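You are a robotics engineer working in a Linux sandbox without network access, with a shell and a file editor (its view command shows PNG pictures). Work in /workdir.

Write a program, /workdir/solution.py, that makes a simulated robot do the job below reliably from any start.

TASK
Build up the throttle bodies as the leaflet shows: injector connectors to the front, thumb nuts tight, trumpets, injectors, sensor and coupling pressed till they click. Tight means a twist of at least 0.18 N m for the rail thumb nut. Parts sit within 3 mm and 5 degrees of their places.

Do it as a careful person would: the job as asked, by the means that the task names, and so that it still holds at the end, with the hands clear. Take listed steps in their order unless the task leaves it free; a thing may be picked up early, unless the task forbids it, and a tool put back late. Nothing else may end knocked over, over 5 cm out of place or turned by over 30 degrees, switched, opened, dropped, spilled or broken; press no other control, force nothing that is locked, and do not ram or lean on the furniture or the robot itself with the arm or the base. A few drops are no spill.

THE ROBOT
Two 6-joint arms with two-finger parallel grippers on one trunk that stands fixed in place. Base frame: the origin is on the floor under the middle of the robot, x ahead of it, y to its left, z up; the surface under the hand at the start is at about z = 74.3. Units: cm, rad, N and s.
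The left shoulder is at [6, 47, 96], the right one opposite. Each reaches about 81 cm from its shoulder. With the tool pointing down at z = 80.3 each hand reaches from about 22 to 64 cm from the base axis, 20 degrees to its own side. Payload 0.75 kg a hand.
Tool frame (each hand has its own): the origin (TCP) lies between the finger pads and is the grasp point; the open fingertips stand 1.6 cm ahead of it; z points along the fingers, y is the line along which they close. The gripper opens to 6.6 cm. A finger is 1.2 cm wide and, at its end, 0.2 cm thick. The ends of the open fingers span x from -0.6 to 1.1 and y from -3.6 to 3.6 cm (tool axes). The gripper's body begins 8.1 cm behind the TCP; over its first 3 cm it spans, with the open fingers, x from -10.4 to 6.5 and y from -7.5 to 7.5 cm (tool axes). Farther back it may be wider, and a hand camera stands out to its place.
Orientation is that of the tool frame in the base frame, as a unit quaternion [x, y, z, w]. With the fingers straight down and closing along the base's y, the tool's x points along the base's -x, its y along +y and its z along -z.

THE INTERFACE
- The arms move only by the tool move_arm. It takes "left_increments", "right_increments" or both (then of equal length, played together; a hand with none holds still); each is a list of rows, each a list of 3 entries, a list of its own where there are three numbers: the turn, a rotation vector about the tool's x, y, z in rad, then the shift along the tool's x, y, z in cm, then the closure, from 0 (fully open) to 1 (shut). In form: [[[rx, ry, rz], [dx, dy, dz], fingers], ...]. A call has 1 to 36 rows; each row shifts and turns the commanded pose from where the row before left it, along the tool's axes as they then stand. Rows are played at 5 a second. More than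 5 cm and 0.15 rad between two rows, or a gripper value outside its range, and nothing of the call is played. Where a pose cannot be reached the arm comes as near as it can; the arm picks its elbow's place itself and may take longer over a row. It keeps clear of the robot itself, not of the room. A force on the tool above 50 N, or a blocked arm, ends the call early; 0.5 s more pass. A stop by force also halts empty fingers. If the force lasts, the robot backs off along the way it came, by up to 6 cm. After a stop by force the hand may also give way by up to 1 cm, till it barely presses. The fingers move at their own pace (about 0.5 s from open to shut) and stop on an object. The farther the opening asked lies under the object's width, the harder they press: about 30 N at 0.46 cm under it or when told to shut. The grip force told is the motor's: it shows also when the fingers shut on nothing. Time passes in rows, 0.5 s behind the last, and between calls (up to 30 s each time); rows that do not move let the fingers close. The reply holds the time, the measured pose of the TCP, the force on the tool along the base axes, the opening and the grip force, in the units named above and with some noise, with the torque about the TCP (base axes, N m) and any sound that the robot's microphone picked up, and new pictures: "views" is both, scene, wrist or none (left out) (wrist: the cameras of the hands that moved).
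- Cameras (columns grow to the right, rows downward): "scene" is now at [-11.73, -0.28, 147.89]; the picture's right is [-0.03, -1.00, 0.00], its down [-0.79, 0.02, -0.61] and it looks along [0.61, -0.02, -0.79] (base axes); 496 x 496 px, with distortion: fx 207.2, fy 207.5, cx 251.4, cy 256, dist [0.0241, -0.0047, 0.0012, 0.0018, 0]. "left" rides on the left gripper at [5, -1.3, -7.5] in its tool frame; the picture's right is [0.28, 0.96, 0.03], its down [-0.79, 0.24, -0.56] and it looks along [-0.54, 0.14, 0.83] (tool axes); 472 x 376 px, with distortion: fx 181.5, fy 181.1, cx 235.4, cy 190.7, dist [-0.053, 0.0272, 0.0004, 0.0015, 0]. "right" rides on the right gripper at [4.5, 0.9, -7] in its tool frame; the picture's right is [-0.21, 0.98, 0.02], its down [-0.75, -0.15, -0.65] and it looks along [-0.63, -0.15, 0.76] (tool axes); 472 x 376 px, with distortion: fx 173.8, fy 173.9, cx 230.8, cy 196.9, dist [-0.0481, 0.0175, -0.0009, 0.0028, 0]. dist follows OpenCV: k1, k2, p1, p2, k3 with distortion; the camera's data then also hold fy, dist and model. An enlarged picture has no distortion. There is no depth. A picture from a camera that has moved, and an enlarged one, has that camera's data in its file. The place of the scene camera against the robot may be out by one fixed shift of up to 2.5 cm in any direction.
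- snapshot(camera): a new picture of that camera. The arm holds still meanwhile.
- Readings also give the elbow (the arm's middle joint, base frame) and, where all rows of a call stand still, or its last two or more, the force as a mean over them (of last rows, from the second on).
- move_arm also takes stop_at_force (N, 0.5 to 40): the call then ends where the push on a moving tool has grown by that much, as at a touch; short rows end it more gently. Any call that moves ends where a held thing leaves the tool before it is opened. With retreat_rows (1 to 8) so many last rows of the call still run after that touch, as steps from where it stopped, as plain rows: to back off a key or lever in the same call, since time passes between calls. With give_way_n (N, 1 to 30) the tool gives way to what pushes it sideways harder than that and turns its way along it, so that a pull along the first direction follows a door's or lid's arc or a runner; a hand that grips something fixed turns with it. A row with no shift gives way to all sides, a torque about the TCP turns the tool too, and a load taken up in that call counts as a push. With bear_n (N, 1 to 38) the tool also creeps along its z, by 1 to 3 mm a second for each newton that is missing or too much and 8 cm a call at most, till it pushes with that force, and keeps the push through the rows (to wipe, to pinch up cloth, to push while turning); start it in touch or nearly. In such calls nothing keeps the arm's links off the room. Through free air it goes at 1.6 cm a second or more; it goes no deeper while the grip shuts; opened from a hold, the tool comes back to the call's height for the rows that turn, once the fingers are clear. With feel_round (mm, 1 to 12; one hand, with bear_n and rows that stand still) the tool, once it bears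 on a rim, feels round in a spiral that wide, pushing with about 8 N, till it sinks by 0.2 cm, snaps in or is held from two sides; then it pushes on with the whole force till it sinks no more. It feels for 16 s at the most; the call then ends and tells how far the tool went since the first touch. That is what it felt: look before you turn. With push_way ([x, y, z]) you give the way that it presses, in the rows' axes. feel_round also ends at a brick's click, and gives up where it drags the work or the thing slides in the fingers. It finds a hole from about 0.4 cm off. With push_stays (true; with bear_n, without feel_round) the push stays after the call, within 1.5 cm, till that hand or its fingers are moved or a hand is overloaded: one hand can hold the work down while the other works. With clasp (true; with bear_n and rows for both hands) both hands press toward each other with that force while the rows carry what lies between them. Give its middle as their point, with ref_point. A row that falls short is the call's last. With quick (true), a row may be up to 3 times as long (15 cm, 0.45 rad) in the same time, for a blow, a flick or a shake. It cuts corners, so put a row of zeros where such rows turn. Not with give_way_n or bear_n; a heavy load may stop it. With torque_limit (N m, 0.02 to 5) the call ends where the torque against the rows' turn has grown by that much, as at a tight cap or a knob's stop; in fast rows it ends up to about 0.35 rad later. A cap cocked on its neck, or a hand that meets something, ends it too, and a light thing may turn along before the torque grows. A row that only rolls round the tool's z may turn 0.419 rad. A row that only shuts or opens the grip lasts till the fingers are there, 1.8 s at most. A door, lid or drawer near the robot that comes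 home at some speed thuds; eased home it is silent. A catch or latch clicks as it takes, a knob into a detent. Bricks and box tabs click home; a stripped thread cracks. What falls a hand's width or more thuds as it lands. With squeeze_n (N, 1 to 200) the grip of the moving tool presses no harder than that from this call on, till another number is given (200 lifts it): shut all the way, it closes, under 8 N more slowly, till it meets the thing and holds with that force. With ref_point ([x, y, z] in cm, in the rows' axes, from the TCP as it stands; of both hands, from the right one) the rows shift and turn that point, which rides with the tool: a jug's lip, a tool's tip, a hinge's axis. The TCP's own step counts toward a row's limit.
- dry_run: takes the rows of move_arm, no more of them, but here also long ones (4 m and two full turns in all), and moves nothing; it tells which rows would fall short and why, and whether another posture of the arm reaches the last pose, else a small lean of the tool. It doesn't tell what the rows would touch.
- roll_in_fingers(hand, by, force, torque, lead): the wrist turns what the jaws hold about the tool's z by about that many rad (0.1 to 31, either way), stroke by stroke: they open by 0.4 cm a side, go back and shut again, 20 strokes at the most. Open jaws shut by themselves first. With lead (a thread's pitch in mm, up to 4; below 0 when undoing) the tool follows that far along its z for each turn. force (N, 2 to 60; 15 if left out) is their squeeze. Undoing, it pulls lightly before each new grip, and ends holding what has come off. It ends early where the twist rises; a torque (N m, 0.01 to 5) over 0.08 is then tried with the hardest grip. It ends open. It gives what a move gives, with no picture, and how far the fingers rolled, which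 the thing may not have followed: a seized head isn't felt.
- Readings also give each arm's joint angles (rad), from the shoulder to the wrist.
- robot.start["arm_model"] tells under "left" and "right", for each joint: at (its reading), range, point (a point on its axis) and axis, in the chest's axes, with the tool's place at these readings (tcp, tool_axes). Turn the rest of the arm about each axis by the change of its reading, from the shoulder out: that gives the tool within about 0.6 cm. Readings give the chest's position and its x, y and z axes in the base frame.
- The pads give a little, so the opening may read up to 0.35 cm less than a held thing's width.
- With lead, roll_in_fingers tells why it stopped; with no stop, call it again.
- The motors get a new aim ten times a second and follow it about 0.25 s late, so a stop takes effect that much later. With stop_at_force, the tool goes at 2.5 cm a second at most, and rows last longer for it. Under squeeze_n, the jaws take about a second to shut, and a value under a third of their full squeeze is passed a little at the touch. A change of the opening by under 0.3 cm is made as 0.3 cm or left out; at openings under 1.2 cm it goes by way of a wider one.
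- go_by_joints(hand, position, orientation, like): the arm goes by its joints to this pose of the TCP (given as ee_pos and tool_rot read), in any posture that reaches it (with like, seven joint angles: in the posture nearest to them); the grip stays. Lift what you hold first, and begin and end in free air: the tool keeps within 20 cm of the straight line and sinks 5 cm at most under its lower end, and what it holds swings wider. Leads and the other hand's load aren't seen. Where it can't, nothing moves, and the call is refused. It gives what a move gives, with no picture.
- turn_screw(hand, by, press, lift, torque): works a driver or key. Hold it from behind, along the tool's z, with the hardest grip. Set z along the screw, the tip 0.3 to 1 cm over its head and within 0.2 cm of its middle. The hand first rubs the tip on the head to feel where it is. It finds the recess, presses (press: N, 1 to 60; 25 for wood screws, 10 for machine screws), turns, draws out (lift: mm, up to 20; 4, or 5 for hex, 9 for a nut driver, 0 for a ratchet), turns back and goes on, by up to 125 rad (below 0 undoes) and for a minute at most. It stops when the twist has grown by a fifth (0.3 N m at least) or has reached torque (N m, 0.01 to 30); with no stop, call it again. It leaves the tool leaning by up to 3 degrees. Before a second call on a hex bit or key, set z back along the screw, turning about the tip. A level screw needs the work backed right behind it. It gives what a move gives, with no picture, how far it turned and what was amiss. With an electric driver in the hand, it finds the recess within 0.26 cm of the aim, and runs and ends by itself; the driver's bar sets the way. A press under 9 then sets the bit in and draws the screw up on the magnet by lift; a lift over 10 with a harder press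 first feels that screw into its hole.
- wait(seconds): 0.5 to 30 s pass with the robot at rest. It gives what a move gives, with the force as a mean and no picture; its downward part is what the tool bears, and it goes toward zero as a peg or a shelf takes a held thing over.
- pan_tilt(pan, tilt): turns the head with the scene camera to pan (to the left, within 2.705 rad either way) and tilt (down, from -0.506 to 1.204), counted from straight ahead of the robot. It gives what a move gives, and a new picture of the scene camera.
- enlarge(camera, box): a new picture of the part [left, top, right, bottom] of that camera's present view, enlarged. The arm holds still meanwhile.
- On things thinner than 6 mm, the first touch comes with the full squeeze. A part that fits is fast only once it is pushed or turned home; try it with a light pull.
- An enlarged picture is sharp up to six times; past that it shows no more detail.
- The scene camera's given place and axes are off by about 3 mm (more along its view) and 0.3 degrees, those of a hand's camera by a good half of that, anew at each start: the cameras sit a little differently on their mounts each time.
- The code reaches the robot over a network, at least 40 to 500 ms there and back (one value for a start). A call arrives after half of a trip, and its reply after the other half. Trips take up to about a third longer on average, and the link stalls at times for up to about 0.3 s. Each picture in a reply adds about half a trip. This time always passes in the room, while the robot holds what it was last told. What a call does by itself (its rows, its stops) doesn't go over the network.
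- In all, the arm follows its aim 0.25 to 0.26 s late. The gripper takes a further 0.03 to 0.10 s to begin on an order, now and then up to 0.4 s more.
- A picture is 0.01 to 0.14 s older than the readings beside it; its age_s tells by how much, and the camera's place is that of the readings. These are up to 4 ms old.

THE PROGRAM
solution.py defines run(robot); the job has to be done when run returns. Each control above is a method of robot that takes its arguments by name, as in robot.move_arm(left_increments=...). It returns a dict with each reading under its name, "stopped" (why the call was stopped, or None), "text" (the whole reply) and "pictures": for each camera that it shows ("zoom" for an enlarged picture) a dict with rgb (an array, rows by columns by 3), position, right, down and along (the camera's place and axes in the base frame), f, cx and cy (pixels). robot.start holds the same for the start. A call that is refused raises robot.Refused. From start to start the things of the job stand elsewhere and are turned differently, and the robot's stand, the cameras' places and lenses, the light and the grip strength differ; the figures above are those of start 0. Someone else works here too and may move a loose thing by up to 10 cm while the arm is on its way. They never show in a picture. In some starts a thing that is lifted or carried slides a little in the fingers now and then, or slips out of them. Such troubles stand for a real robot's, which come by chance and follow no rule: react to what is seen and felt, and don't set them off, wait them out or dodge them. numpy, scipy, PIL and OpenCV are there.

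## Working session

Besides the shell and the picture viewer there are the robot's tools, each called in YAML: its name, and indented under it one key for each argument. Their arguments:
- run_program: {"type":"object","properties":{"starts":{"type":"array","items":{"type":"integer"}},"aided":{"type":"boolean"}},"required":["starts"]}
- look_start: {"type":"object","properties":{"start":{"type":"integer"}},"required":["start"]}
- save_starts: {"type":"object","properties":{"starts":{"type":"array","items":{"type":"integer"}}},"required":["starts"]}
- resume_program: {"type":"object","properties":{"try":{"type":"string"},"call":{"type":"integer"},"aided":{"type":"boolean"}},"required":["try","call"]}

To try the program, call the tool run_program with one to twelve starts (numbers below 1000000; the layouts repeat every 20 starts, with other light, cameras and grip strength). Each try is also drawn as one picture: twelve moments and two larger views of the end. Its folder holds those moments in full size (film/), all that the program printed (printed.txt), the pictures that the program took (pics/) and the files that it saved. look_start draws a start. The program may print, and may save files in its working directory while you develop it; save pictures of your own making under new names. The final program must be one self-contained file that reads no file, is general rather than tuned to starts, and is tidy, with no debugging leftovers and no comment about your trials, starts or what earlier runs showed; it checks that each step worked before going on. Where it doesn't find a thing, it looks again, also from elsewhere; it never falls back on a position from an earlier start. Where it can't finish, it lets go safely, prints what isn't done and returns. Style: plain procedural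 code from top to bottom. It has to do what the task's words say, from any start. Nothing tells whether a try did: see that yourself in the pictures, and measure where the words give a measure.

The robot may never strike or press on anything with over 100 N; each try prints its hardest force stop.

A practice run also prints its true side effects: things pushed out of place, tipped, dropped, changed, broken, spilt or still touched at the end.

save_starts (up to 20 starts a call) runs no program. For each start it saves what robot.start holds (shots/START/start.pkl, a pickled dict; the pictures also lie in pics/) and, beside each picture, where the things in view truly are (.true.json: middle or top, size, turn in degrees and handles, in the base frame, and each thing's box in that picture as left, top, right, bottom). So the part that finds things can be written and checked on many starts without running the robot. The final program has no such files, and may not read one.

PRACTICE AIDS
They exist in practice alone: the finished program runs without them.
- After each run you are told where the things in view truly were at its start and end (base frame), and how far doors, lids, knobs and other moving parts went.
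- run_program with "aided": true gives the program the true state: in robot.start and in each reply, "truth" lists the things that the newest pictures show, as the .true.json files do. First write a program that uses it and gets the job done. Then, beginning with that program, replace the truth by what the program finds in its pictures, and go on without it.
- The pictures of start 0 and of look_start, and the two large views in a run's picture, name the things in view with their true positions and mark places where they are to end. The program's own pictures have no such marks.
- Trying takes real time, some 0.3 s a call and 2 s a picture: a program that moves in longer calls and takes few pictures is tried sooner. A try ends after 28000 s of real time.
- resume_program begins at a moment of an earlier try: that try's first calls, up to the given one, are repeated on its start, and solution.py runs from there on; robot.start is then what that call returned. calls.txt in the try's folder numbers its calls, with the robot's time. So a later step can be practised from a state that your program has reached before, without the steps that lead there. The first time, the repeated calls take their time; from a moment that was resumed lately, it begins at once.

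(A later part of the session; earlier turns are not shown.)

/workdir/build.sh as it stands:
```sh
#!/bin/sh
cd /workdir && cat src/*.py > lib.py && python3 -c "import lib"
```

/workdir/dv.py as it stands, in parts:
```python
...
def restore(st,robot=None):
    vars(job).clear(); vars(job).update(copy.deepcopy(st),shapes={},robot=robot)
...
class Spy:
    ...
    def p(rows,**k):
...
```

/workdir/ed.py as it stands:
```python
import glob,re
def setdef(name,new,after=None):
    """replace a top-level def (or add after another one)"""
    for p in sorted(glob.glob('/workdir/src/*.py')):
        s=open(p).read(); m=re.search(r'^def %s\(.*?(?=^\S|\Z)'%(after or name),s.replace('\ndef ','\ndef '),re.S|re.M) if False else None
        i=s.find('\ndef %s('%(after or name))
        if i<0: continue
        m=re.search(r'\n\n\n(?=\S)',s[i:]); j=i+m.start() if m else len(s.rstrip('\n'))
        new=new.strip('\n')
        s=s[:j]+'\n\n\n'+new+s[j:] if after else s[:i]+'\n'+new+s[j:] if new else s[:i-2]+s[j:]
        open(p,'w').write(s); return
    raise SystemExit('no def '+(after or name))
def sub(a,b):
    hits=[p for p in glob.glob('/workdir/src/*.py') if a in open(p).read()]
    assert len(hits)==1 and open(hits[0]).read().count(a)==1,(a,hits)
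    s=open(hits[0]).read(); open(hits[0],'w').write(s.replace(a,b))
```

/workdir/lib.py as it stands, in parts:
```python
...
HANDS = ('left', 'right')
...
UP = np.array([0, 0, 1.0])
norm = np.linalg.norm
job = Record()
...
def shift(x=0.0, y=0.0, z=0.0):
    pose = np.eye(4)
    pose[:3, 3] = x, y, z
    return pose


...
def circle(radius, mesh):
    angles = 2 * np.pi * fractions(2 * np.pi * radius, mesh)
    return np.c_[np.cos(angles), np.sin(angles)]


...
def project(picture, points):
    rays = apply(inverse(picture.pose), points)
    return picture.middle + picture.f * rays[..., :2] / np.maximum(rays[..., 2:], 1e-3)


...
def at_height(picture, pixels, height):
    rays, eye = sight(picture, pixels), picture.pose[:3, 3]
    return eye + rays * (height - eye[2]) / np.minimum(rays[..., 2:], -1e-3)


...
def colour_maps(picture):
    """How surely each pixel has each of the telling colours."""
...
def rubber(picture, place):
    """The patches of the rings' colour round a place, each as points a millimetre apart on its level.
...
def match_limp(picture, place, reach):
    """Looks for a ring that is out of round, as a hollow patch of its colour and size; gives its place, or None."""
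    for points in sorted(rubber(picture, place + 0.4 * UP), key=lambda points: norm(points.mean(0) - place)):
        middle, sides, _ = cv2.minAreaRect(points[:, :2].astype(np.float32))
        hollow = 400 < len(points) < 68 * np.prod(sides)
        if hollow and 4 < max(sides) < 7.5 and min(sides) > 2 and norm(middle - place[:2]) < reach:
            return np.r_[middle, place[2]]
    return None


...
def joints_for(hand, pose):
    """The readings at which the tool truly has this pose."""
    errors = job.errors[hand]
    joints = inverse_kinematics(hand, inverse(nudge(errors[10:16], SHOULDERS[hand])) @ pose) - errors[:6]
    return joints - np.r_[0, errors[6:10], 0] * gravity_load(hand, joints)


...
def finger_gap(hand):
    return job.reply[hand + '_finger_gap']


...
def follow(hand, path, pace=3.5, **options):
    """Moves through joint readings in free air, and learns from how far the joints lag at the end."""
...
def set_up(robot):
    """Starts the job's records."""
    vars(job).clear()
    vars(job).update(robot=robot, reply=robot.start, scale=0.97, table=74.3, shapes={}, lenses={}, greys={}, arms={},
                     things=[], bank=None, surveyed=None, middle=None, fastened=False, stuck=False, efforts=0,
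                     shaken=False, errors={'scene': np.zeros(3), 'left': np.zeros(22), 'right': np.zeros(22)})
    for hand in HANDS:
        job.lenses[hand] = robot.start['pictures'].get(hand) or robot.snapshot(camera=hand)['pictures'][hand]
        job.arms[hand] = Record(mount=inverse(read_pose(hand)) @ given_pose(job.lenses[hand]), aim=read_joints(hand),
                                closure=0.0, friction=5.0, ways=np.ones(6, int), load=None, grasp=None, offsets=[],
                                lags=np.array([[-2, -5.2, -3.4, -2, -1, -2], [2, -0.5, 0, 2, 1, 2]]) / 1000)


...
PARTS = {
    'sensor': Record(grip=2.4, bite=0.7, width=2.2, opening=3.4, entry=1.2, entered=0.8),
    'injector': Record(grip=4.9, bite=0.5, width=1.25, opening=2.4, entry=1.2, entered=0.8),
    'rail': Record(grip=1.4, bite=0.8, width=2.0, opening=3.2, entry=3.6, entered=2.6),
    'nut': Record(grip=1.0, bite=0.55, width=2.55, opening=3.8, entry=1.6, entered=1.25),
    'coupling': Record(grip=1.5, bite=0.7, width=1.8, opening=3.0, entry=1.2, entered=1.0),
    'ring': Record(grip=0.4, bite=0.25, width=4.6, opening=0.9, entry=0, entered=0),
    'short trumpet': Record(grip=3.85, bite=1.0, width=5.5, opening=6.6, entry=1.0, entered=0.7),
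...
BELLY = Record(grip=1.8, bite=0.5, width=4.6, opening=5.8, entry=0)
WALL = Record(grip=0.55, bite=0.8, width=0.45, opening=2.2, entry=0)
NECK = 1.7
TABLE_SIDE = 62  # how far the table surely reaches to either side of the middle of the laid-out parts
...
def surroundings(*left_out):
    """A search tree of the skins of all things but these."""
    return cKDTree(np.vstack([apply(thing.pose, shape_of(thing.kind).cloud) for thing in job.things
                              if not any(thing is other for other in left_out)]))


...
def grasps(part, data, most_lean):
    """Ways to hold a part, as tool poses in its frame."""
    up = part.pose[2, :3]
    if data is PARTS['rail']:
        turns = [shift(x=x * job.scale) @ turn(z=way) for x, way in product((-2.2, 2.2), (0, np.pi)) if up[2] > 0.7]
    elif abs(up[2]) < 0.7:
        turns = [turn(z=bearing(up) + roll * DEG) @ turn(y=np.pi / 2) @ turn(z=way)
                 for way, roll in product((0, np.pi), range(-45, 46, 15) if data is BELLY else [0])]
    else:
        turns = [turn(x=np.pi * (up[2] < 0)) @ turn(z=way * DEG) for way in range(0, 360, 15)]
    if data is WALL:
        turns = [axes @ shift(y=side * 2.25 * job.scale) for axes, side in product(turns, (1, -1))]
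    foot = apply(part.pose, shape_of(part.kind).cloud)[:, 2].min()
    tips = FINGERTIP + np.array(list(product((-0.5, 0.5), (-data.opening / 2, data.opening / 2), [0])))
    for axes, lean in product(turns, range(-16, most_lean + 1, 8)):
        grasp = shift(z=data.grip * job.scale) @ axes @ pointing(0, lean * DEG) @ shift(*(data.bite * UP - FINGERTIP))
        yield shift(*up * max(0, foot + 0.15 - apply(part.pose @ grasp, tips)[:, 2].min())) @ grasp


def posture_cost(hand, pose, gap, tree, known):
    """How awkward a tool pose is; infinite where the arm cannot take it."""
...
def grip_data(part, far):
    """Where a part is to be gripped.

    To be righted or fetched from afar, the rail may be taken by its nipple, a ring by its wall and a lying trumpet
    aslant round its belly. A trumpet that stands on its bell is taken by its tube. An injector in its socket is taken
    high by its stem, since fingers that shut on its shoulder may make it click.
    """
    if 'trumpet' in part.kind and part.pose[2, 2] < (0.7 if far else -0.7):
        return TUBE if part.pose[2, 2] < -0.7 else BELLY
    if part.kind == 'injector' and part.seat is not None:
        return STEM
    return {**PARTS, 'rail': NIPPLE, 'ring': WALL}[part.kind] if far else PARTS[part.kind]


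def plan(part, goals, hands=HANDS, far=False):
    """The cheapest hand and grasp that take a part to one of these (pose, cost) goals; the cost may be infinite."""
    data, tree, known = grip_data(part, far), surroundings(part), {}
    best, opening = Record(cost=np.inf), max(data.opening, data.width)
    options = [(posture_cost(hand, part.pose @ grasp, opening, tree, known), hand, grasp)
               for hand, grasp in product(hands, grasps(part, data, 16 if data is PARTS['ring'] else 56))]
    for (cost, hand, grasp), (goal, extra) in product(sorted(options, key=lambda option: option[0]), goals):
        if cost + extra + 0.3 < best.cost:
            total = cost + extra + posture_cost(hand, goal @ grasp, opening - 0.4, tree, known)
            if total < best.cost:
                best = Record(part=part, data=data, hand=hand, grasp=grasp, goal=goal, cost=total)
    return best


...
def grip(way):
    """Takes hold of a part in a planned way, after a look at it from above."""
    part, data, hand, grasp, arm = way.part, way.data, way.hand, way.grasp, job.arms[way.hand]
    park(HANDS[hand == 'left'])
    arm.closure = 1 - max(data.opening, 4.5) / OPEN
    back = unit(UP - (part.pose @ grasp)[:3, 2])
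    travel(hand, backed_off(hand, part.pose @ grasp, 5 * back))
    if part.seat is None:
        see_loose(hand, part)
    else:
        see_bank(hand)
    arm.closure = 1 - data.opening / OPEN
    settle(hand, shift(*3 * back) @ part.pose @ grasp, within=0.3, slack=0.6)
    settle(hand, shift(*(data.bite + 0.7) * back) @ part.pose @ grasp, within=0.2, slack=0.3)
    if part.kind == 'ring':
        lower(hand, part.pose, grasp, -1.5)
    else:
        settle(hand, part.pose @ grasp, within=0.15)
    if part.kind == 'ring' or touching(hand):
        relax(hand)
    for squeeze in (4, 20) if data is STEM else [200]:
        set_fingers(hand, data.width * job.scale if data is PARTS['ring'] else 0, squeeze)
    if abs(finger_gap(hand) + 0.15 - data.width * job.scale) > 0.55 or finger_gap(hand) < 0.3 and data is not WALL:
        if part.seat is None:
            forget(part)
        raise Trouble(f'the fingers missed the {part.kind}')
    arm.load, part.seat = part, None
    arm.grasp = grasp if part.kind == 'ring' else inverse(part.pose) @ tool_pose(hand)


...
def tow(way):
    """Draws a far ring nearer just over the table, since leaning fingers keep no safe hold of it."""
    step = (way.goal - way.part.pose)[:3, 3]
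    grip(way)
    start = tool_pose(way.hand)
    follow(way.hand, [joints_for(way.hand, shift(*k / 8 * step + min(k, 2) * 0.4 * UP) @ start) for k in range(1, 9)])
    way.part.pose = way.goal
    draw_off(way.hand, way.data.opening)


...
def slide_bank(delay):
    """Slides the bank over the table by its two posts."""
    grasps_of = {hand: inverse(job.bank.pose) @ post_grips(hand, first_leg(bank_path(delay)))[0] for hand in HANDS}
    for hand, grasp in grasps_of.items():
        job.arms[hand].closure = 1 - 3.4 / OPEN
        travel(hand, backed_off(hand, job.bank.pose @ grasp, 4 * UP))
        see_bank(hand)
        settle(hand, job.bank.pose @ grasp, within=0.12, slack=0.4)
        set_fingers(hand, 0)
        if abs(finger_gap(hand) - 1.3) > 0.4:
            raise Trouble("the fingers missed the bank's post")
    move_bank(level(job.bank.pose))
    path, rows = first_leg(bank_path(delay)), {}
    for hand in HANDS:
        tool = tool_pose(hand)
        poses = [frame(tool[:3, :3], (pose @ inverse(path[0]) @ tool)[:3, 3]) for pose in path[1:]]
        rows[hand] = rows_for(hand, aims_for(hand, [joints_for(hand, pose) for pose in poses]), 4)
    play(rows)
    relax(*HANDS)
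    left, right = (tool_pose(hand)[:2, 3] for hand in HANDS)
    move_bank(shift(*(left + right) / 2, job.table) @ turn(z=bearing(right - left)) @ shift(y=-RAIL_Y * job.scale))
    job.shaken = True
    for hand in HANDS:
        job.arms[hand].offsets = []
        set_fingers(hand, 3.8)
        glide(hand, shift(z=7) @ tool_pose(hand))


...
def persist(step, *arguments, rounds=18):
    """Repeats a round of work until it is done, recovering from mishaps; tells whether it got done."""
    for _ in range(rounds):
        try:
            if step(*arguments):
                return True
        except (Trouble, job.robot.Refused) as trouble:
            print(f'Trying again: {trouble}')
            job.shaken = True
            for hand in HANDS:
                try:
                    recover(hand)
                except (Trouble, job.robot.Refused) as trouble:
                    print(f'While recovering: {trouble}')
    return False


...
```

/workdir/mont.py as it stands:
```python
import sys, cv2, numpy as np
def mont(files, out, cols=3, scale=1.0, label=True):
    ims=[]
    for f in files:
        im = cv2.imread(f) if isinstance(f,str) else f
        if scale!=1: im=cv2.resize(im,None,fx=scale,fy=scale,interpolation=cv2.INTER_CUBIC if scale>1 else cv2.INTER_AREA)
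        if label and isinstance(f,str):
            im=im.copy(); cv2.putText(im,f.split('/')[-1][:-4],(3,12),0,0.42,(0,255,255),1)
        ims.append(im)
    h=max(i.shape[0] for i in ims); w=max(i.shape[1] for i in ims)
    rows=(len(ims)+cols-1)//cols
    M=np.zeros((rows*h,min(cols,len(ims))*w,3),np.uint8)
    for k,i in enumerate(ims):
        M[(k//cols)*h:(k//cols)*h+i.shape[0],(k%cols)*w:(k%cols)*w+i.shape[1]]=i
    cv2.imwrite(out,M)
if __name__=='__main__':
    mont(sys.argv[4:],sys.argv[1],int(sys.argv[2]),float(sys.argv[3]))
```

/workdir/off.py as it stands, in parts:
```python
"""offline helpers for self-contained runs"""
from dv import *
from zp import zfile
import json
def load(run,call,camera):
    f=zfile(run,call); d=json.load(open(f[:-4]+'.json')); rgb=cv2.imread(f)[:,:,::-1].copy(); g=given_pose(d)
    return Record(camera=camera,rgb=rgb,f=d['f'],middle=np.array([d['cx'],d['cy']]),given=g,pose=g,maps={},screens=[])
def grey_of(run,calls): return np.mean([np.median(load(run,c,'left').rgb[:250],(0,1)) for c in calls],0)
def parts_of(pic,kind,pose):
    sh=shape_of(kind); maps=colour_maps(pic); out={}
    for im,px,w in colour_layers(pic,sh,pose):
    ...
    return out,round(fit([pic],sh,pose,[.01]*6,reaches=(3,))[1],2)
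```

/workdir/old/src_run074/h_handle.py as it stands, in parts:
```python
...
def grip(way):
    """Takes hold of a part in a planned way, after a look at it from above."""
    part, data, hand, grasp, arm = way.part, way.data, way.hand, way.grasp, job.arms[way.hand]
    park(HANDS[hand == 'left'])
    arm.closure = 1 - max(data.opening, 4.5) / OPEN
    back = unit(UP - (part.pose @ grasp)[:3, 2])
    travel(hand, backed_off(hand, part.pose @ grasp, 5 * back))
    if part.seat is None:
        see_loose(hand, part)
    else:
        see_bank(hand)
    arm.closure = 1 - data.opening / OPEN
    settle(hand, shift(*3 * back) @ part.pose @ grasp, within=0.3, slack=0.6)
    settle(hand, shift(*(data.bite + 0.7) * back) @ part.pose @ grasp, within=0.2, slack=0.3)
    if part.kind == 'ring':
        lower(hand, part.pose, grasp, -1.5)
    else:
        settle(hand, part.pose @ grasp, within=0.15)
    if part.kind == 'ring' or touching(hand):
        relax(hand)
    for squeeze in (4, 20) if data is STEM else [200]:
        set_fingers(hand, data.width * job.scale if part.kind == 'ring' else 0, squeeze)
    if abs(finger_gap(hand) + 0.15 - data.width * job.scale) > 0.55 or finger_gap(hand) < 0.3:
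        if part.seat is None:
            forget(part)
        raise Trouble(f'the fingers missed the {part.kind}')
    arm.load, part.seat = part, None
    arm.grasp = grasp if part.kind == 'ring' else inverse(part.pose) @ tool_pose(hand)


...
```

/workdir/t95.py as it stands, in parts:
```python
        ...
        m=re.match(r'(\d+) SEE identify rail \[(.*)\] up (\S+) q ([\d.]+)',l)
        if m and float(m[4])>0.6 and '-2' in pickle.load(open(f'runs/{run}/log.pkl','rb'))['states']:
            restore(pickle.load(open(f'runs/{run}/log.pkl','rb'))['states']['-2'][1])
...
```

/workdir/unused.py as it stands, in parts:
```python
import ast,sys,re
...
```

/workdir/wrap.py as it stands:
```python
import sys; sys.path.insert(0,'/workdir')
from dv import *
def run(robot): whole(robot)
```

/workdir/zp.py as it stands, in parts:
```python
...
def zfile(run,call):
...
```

```bash
cd /workdir && cat > t111.py <<'E'
import sys,re,cv2,numpy as np
from zp import zfile
from mont import mont
ims=[]
for s in sys.argv[2:]:
    run=f'{sys.argv[1]}_start{s}'; en=[int(l.split()[0]) for l in open(f'runs/{run}/calls.txt') if l.strip().endswith('enlarge')]
    for n in map(int,re.findall(r'(\d+): gap',open(f'runs/{run}/printed.txt').read())):
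        im=cv2.imread(zfile(run,en[en.index(n)+1]))[148:348,148:348].copy(); cv2.putText(im,f'{s}:{n}',(3,12),0,.42,(0,255,255),1); ims.append(im)
mont(ims,'tmp/a.png',7)
E
rm -f tmp/a.png; python3 t111.py 077 251 249 248 271 269 268 250
```

```text
(no output)
```

View /workdir/tmp/a.png

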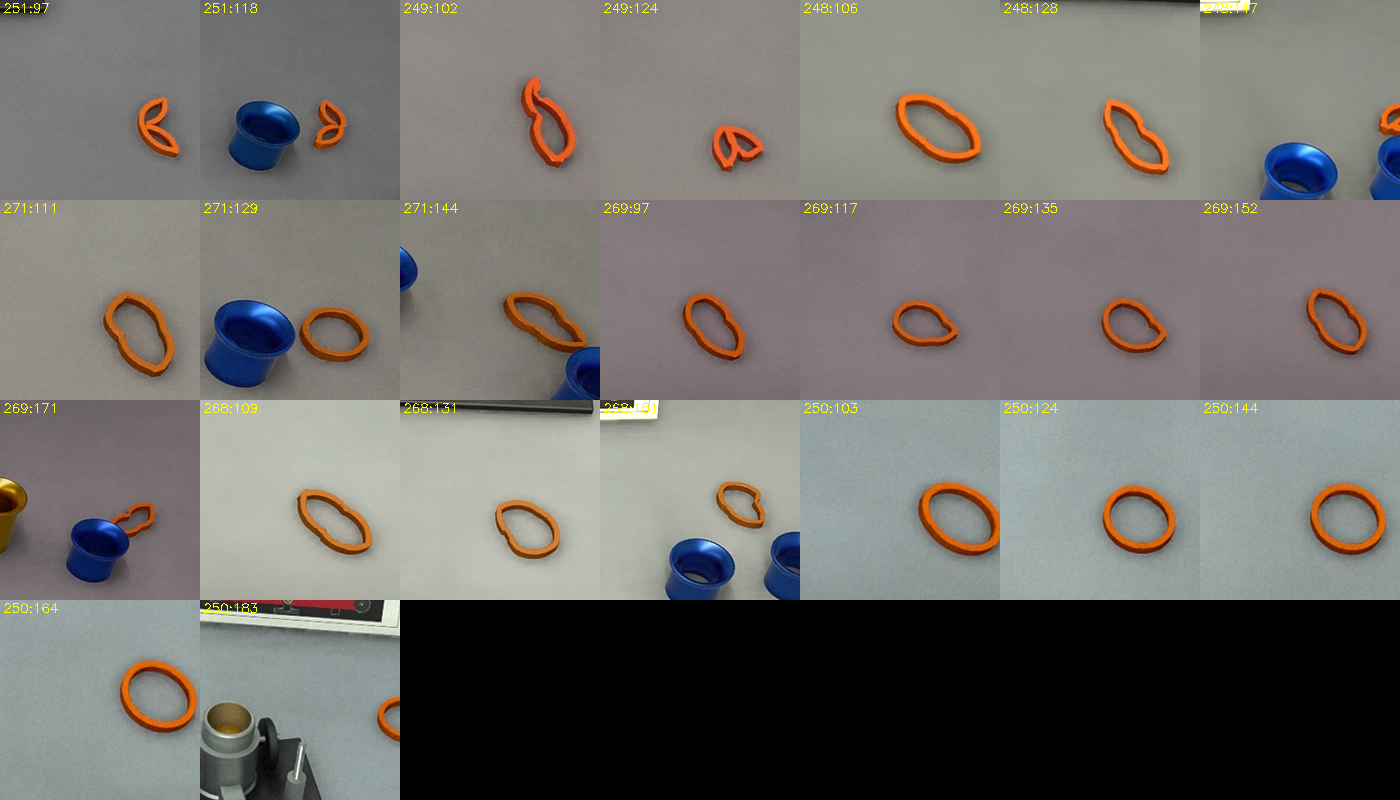

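```bash
cd /workdir && python3 - <<'E'
from ed import *
sub("""WALL = Record(grip=0.55, bite=0.8, width=0.45, opening=2.2, entry=0)
""","""HOOK = Record(grip=0.4, bite=0.25, width=2.9, opening=0.5, entry=0)
""")
sub("""    if data is WALL:
        turns = [axes @ shift(y=side * 2.25 * job.scale) for axes, side in product(turns, (1, -1))]
""","")
sub("'ring': WALL}","'ring': HOOK}")
sub("width=4.6, opening=0.9, entry=0","width=4.6, opening=0.5, entry=0")
sub("""the rail may be taken by its nipple, a ring by its wall and a lying trumpet
    aslant round its belly. A trumpet that stands on its bell is taken by its tube. An injector in its socket is taken
    high by its stem, since fingers that shut on its shoulder may make it click.""","""the rail may be taken by its nipple and a lying trumpet aslant round its belly,
    and a ring is only hooked. A trumpet that stands on its bell is taken by its tube. An injector in its socket is
    taken high by its stem, since fingers that shut on its shoulder may make it click.""")
sub("""if data is PARTS['ring'] else 0, squeeze)
    if abs(finger_gap(hand) + 0.15 - data.width * job.scale) > 0.55 or finger_gap(hand) < 0.3 and data is not WALL:""","""if part.kind == 'ring' else 0, squeeze)
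    if abs(finger_gap(hand) + 0.15 - data.width * job.scale) > 0.55 or finger_gap(hand) < 0.3:""")
sub("""    follow(way.hand, [joints_for(way.hand, shift(*k / 8 * step + min(k, 2) * 0.4 * UP) @ start) for k in range(1, 9)])""",
"""    follow(way.hand, [joints_for(way.hand, shift(*k / 8 * step) @ start) for k in range(1, 9)])""")
setdef('widest_hollow','''def widest_hollow(points, middle):
    """The middle of the largest circle that a patch of rubber encloses; the given one if the patch is not closed."""
    corner = points.min(0) - 0.3
    cells = ((points - corner) * 10).round().astype(int)
    free = np.ones(cells.max(0) + 4, np.uint8)
    free[tuple(cells.T)] = 0
    cv2.floodFill(free, None, (0, 0), 0)
    room = cv2.distanceTransform(free, cv2.DIST_L2, 5)
    return corner + np.array(np.unravel_index(room.argmax(), room.shape)) / 10 if room.max() > 2.5 else middle
''',after='rubber')
sub("""            return np.r_[middle, place[2]]""","""            return np.r_[widest_hollow(points[:, :2], middle), place[2]]""")
E
./build.sh; awk 'length>120' lib.py; python3 unused.py; cat > t112.py <<'E'
from off import *
import glob
ims=[]
for s in (251,249,248,271,269,268):
    run=f'077_start{s}'; en=[int(l.split()[0]) for l in open(f'runs/{run}/calls.txt') if l.strip().endswith('enlarge')]
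    restore(pickle.load(open(f'runs/{run}/log.pkl','rb'))['states']['s'][1])
    for n in map(int,re.findall(r'(\d+): gap',open(f'runs/{run}/printed.txt').read())):
        pic=load(run,en[en.index(n)+1],'scene'); o=colour_maps(pic)['o'][148:348,148:348]; px=np.argwhere(o>.5).mean(0)[::-1]+148
        place=at_height(pic,px,job.table+.4)-.4*UP; r=match_limp(pic,place,2.5); im=pic.rgb[:,:,::-1].copy()
        pts=min(rubber(pic,place+.4*UP),key=lambda p:norm(p.mean(0)-place)); sd=cv2.minAreaRect(pts[:,:2].astype(np.float32))[1]
        print(s,n,len(pts),np.round(sd,1),round(len(pts)/np.prod(sd)),r is not None)
        if r is not None: cv2.circle(im,tuple(project(pic,r+.4*UP).round().astype(int)),3,(0,255,0),-1)
        u,v=px.astype(int); ims.append(cv2.resize(im[v-60:v+60,u-60:u+60],None,fx=1.6,fy=1.6))
mont(ims,'tmp/a.png',6)
E
rm -f tmp/a.png; python3 t112.py
```

```text
unused globals ['run']
251 97 810 [2.6 5.1] 61 True
251 118 937 [2.3 6.2] 65 True
249 102 918 [2.8 6.5] 50 True
249 124 752 [3.2 3.6] 64 False
248 106 1179 [5.7 4.3] 48 True
248 128 1041 [6.5 3.1] 52 True
248 147 700 [2.5 3.9] 71 False
271 111 987 [5.9 3.8] 44 True
271 129 1205 [4.3 5.7] 49 True
271 144 1345 [5.8 4.2] 56 True
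269 97 1165 [5.8 4.2] 48 True
269 117 1194 [5.1 4.9] 48 True
269 135 1119 [5.2 4.7] 46 True
269 152 1091 [5.9 4.1] 45 True
269 171 997 [3.2 5.6] 56 False
268 109 1044 [5.7 3.9] 47 True
268 131 949 [5.4 4.2] 42 True
268 151 1175 [4.  5.8] 50 True
```

View /workdir/tmp/a.png

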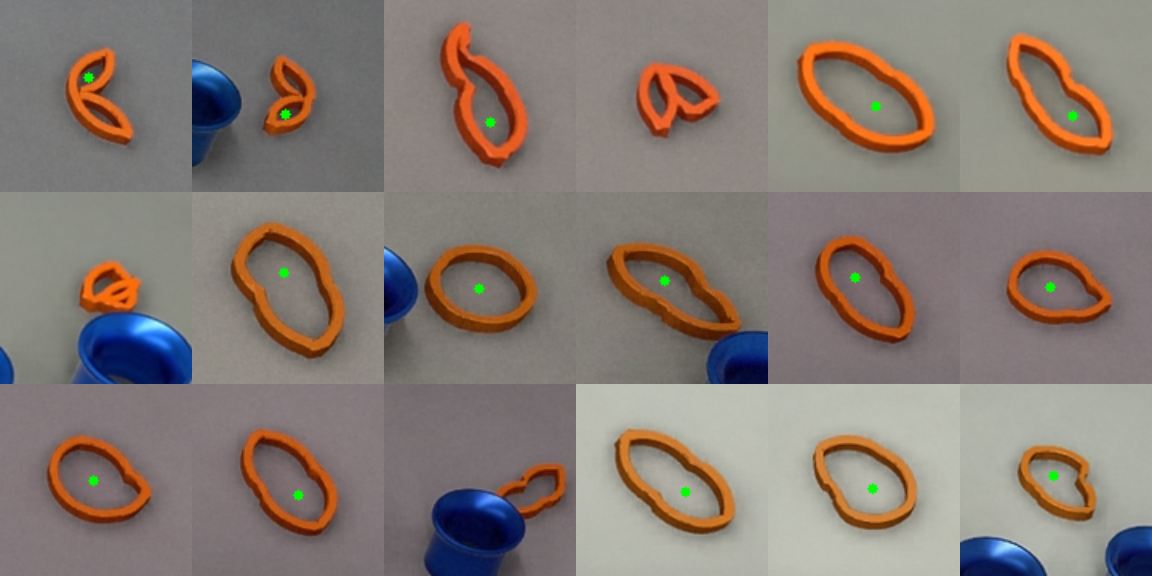

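```bash
cd /workdir && python3 - <<'E'
from ed import *
sub("hollow and 4 < max(sides) < 7.5","hollow and 3.5 < max(sides) < 7.5")
sub('''    """The cheapest hand and grasp that take a part to one of these (pose, cost) goals; the cost may be infinite."""
    data, tree, known = grip_data(part, far), surroundings(part), {}
    best, opening = Record(cost=np.inf), max(data.opening, data.width)
    options = [(posture_cost(hand, part.pose @ grasp, opening, tree, known), hand, grasp)
''','''    """The cheapest hand and grasp that take a part to one of these (pose, cost) goals; the cost may be infinite.

    After several mishaps chance has a say, so that the same grasp is not tried over and over.
    """
    data, tree, known = grip_data(part, far), surroundings(part), {}
    best, opening, chance = Record(cost=np.inf), max(data.opening, data.width), np.clip(job.mishaps - 2, 0, 4)
    options = [(posture_cost(hand, part.pose @ grasp, opening, tree, known) + chance * np.random.rand(), hand, grasp)
''')
sub("""    for _ in range(rounds):
        try:
            if step(*arguments):""","""    job.mishaps = 0
    for _ in range(rounds):
        try:
            if step(*arguments):""")
sub("""            job.shaken = True
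            for hand in HANDS:
                try:""","""            job.shaken, job.mishaps = True, job.mishaps + 1
            for hand in HANDS:
                try:""")
sub("""                     shaken=False, errors={'scene': np.zeros(3), 'left': np.zeros(22), 'right': np.zeros(22)})""",
"""                     mishaps=0, shaken=False, errors=dict(scene=np.zeros(3), left=np.zeros(22), right=np.zeros(22)))""")
sub('''"""Draws a far ring nearer just over the table, since leaning fingers keep no safe hold of it."""''','''"""Drags a far ring nearer over the table, since leaning fingers keep no safe hold of it."""''')
E
./build.sh; awk 'length>120' lib.py; python3 unused.py; cp wrap.py solution.py
```

```text
unused globals ['run']
```

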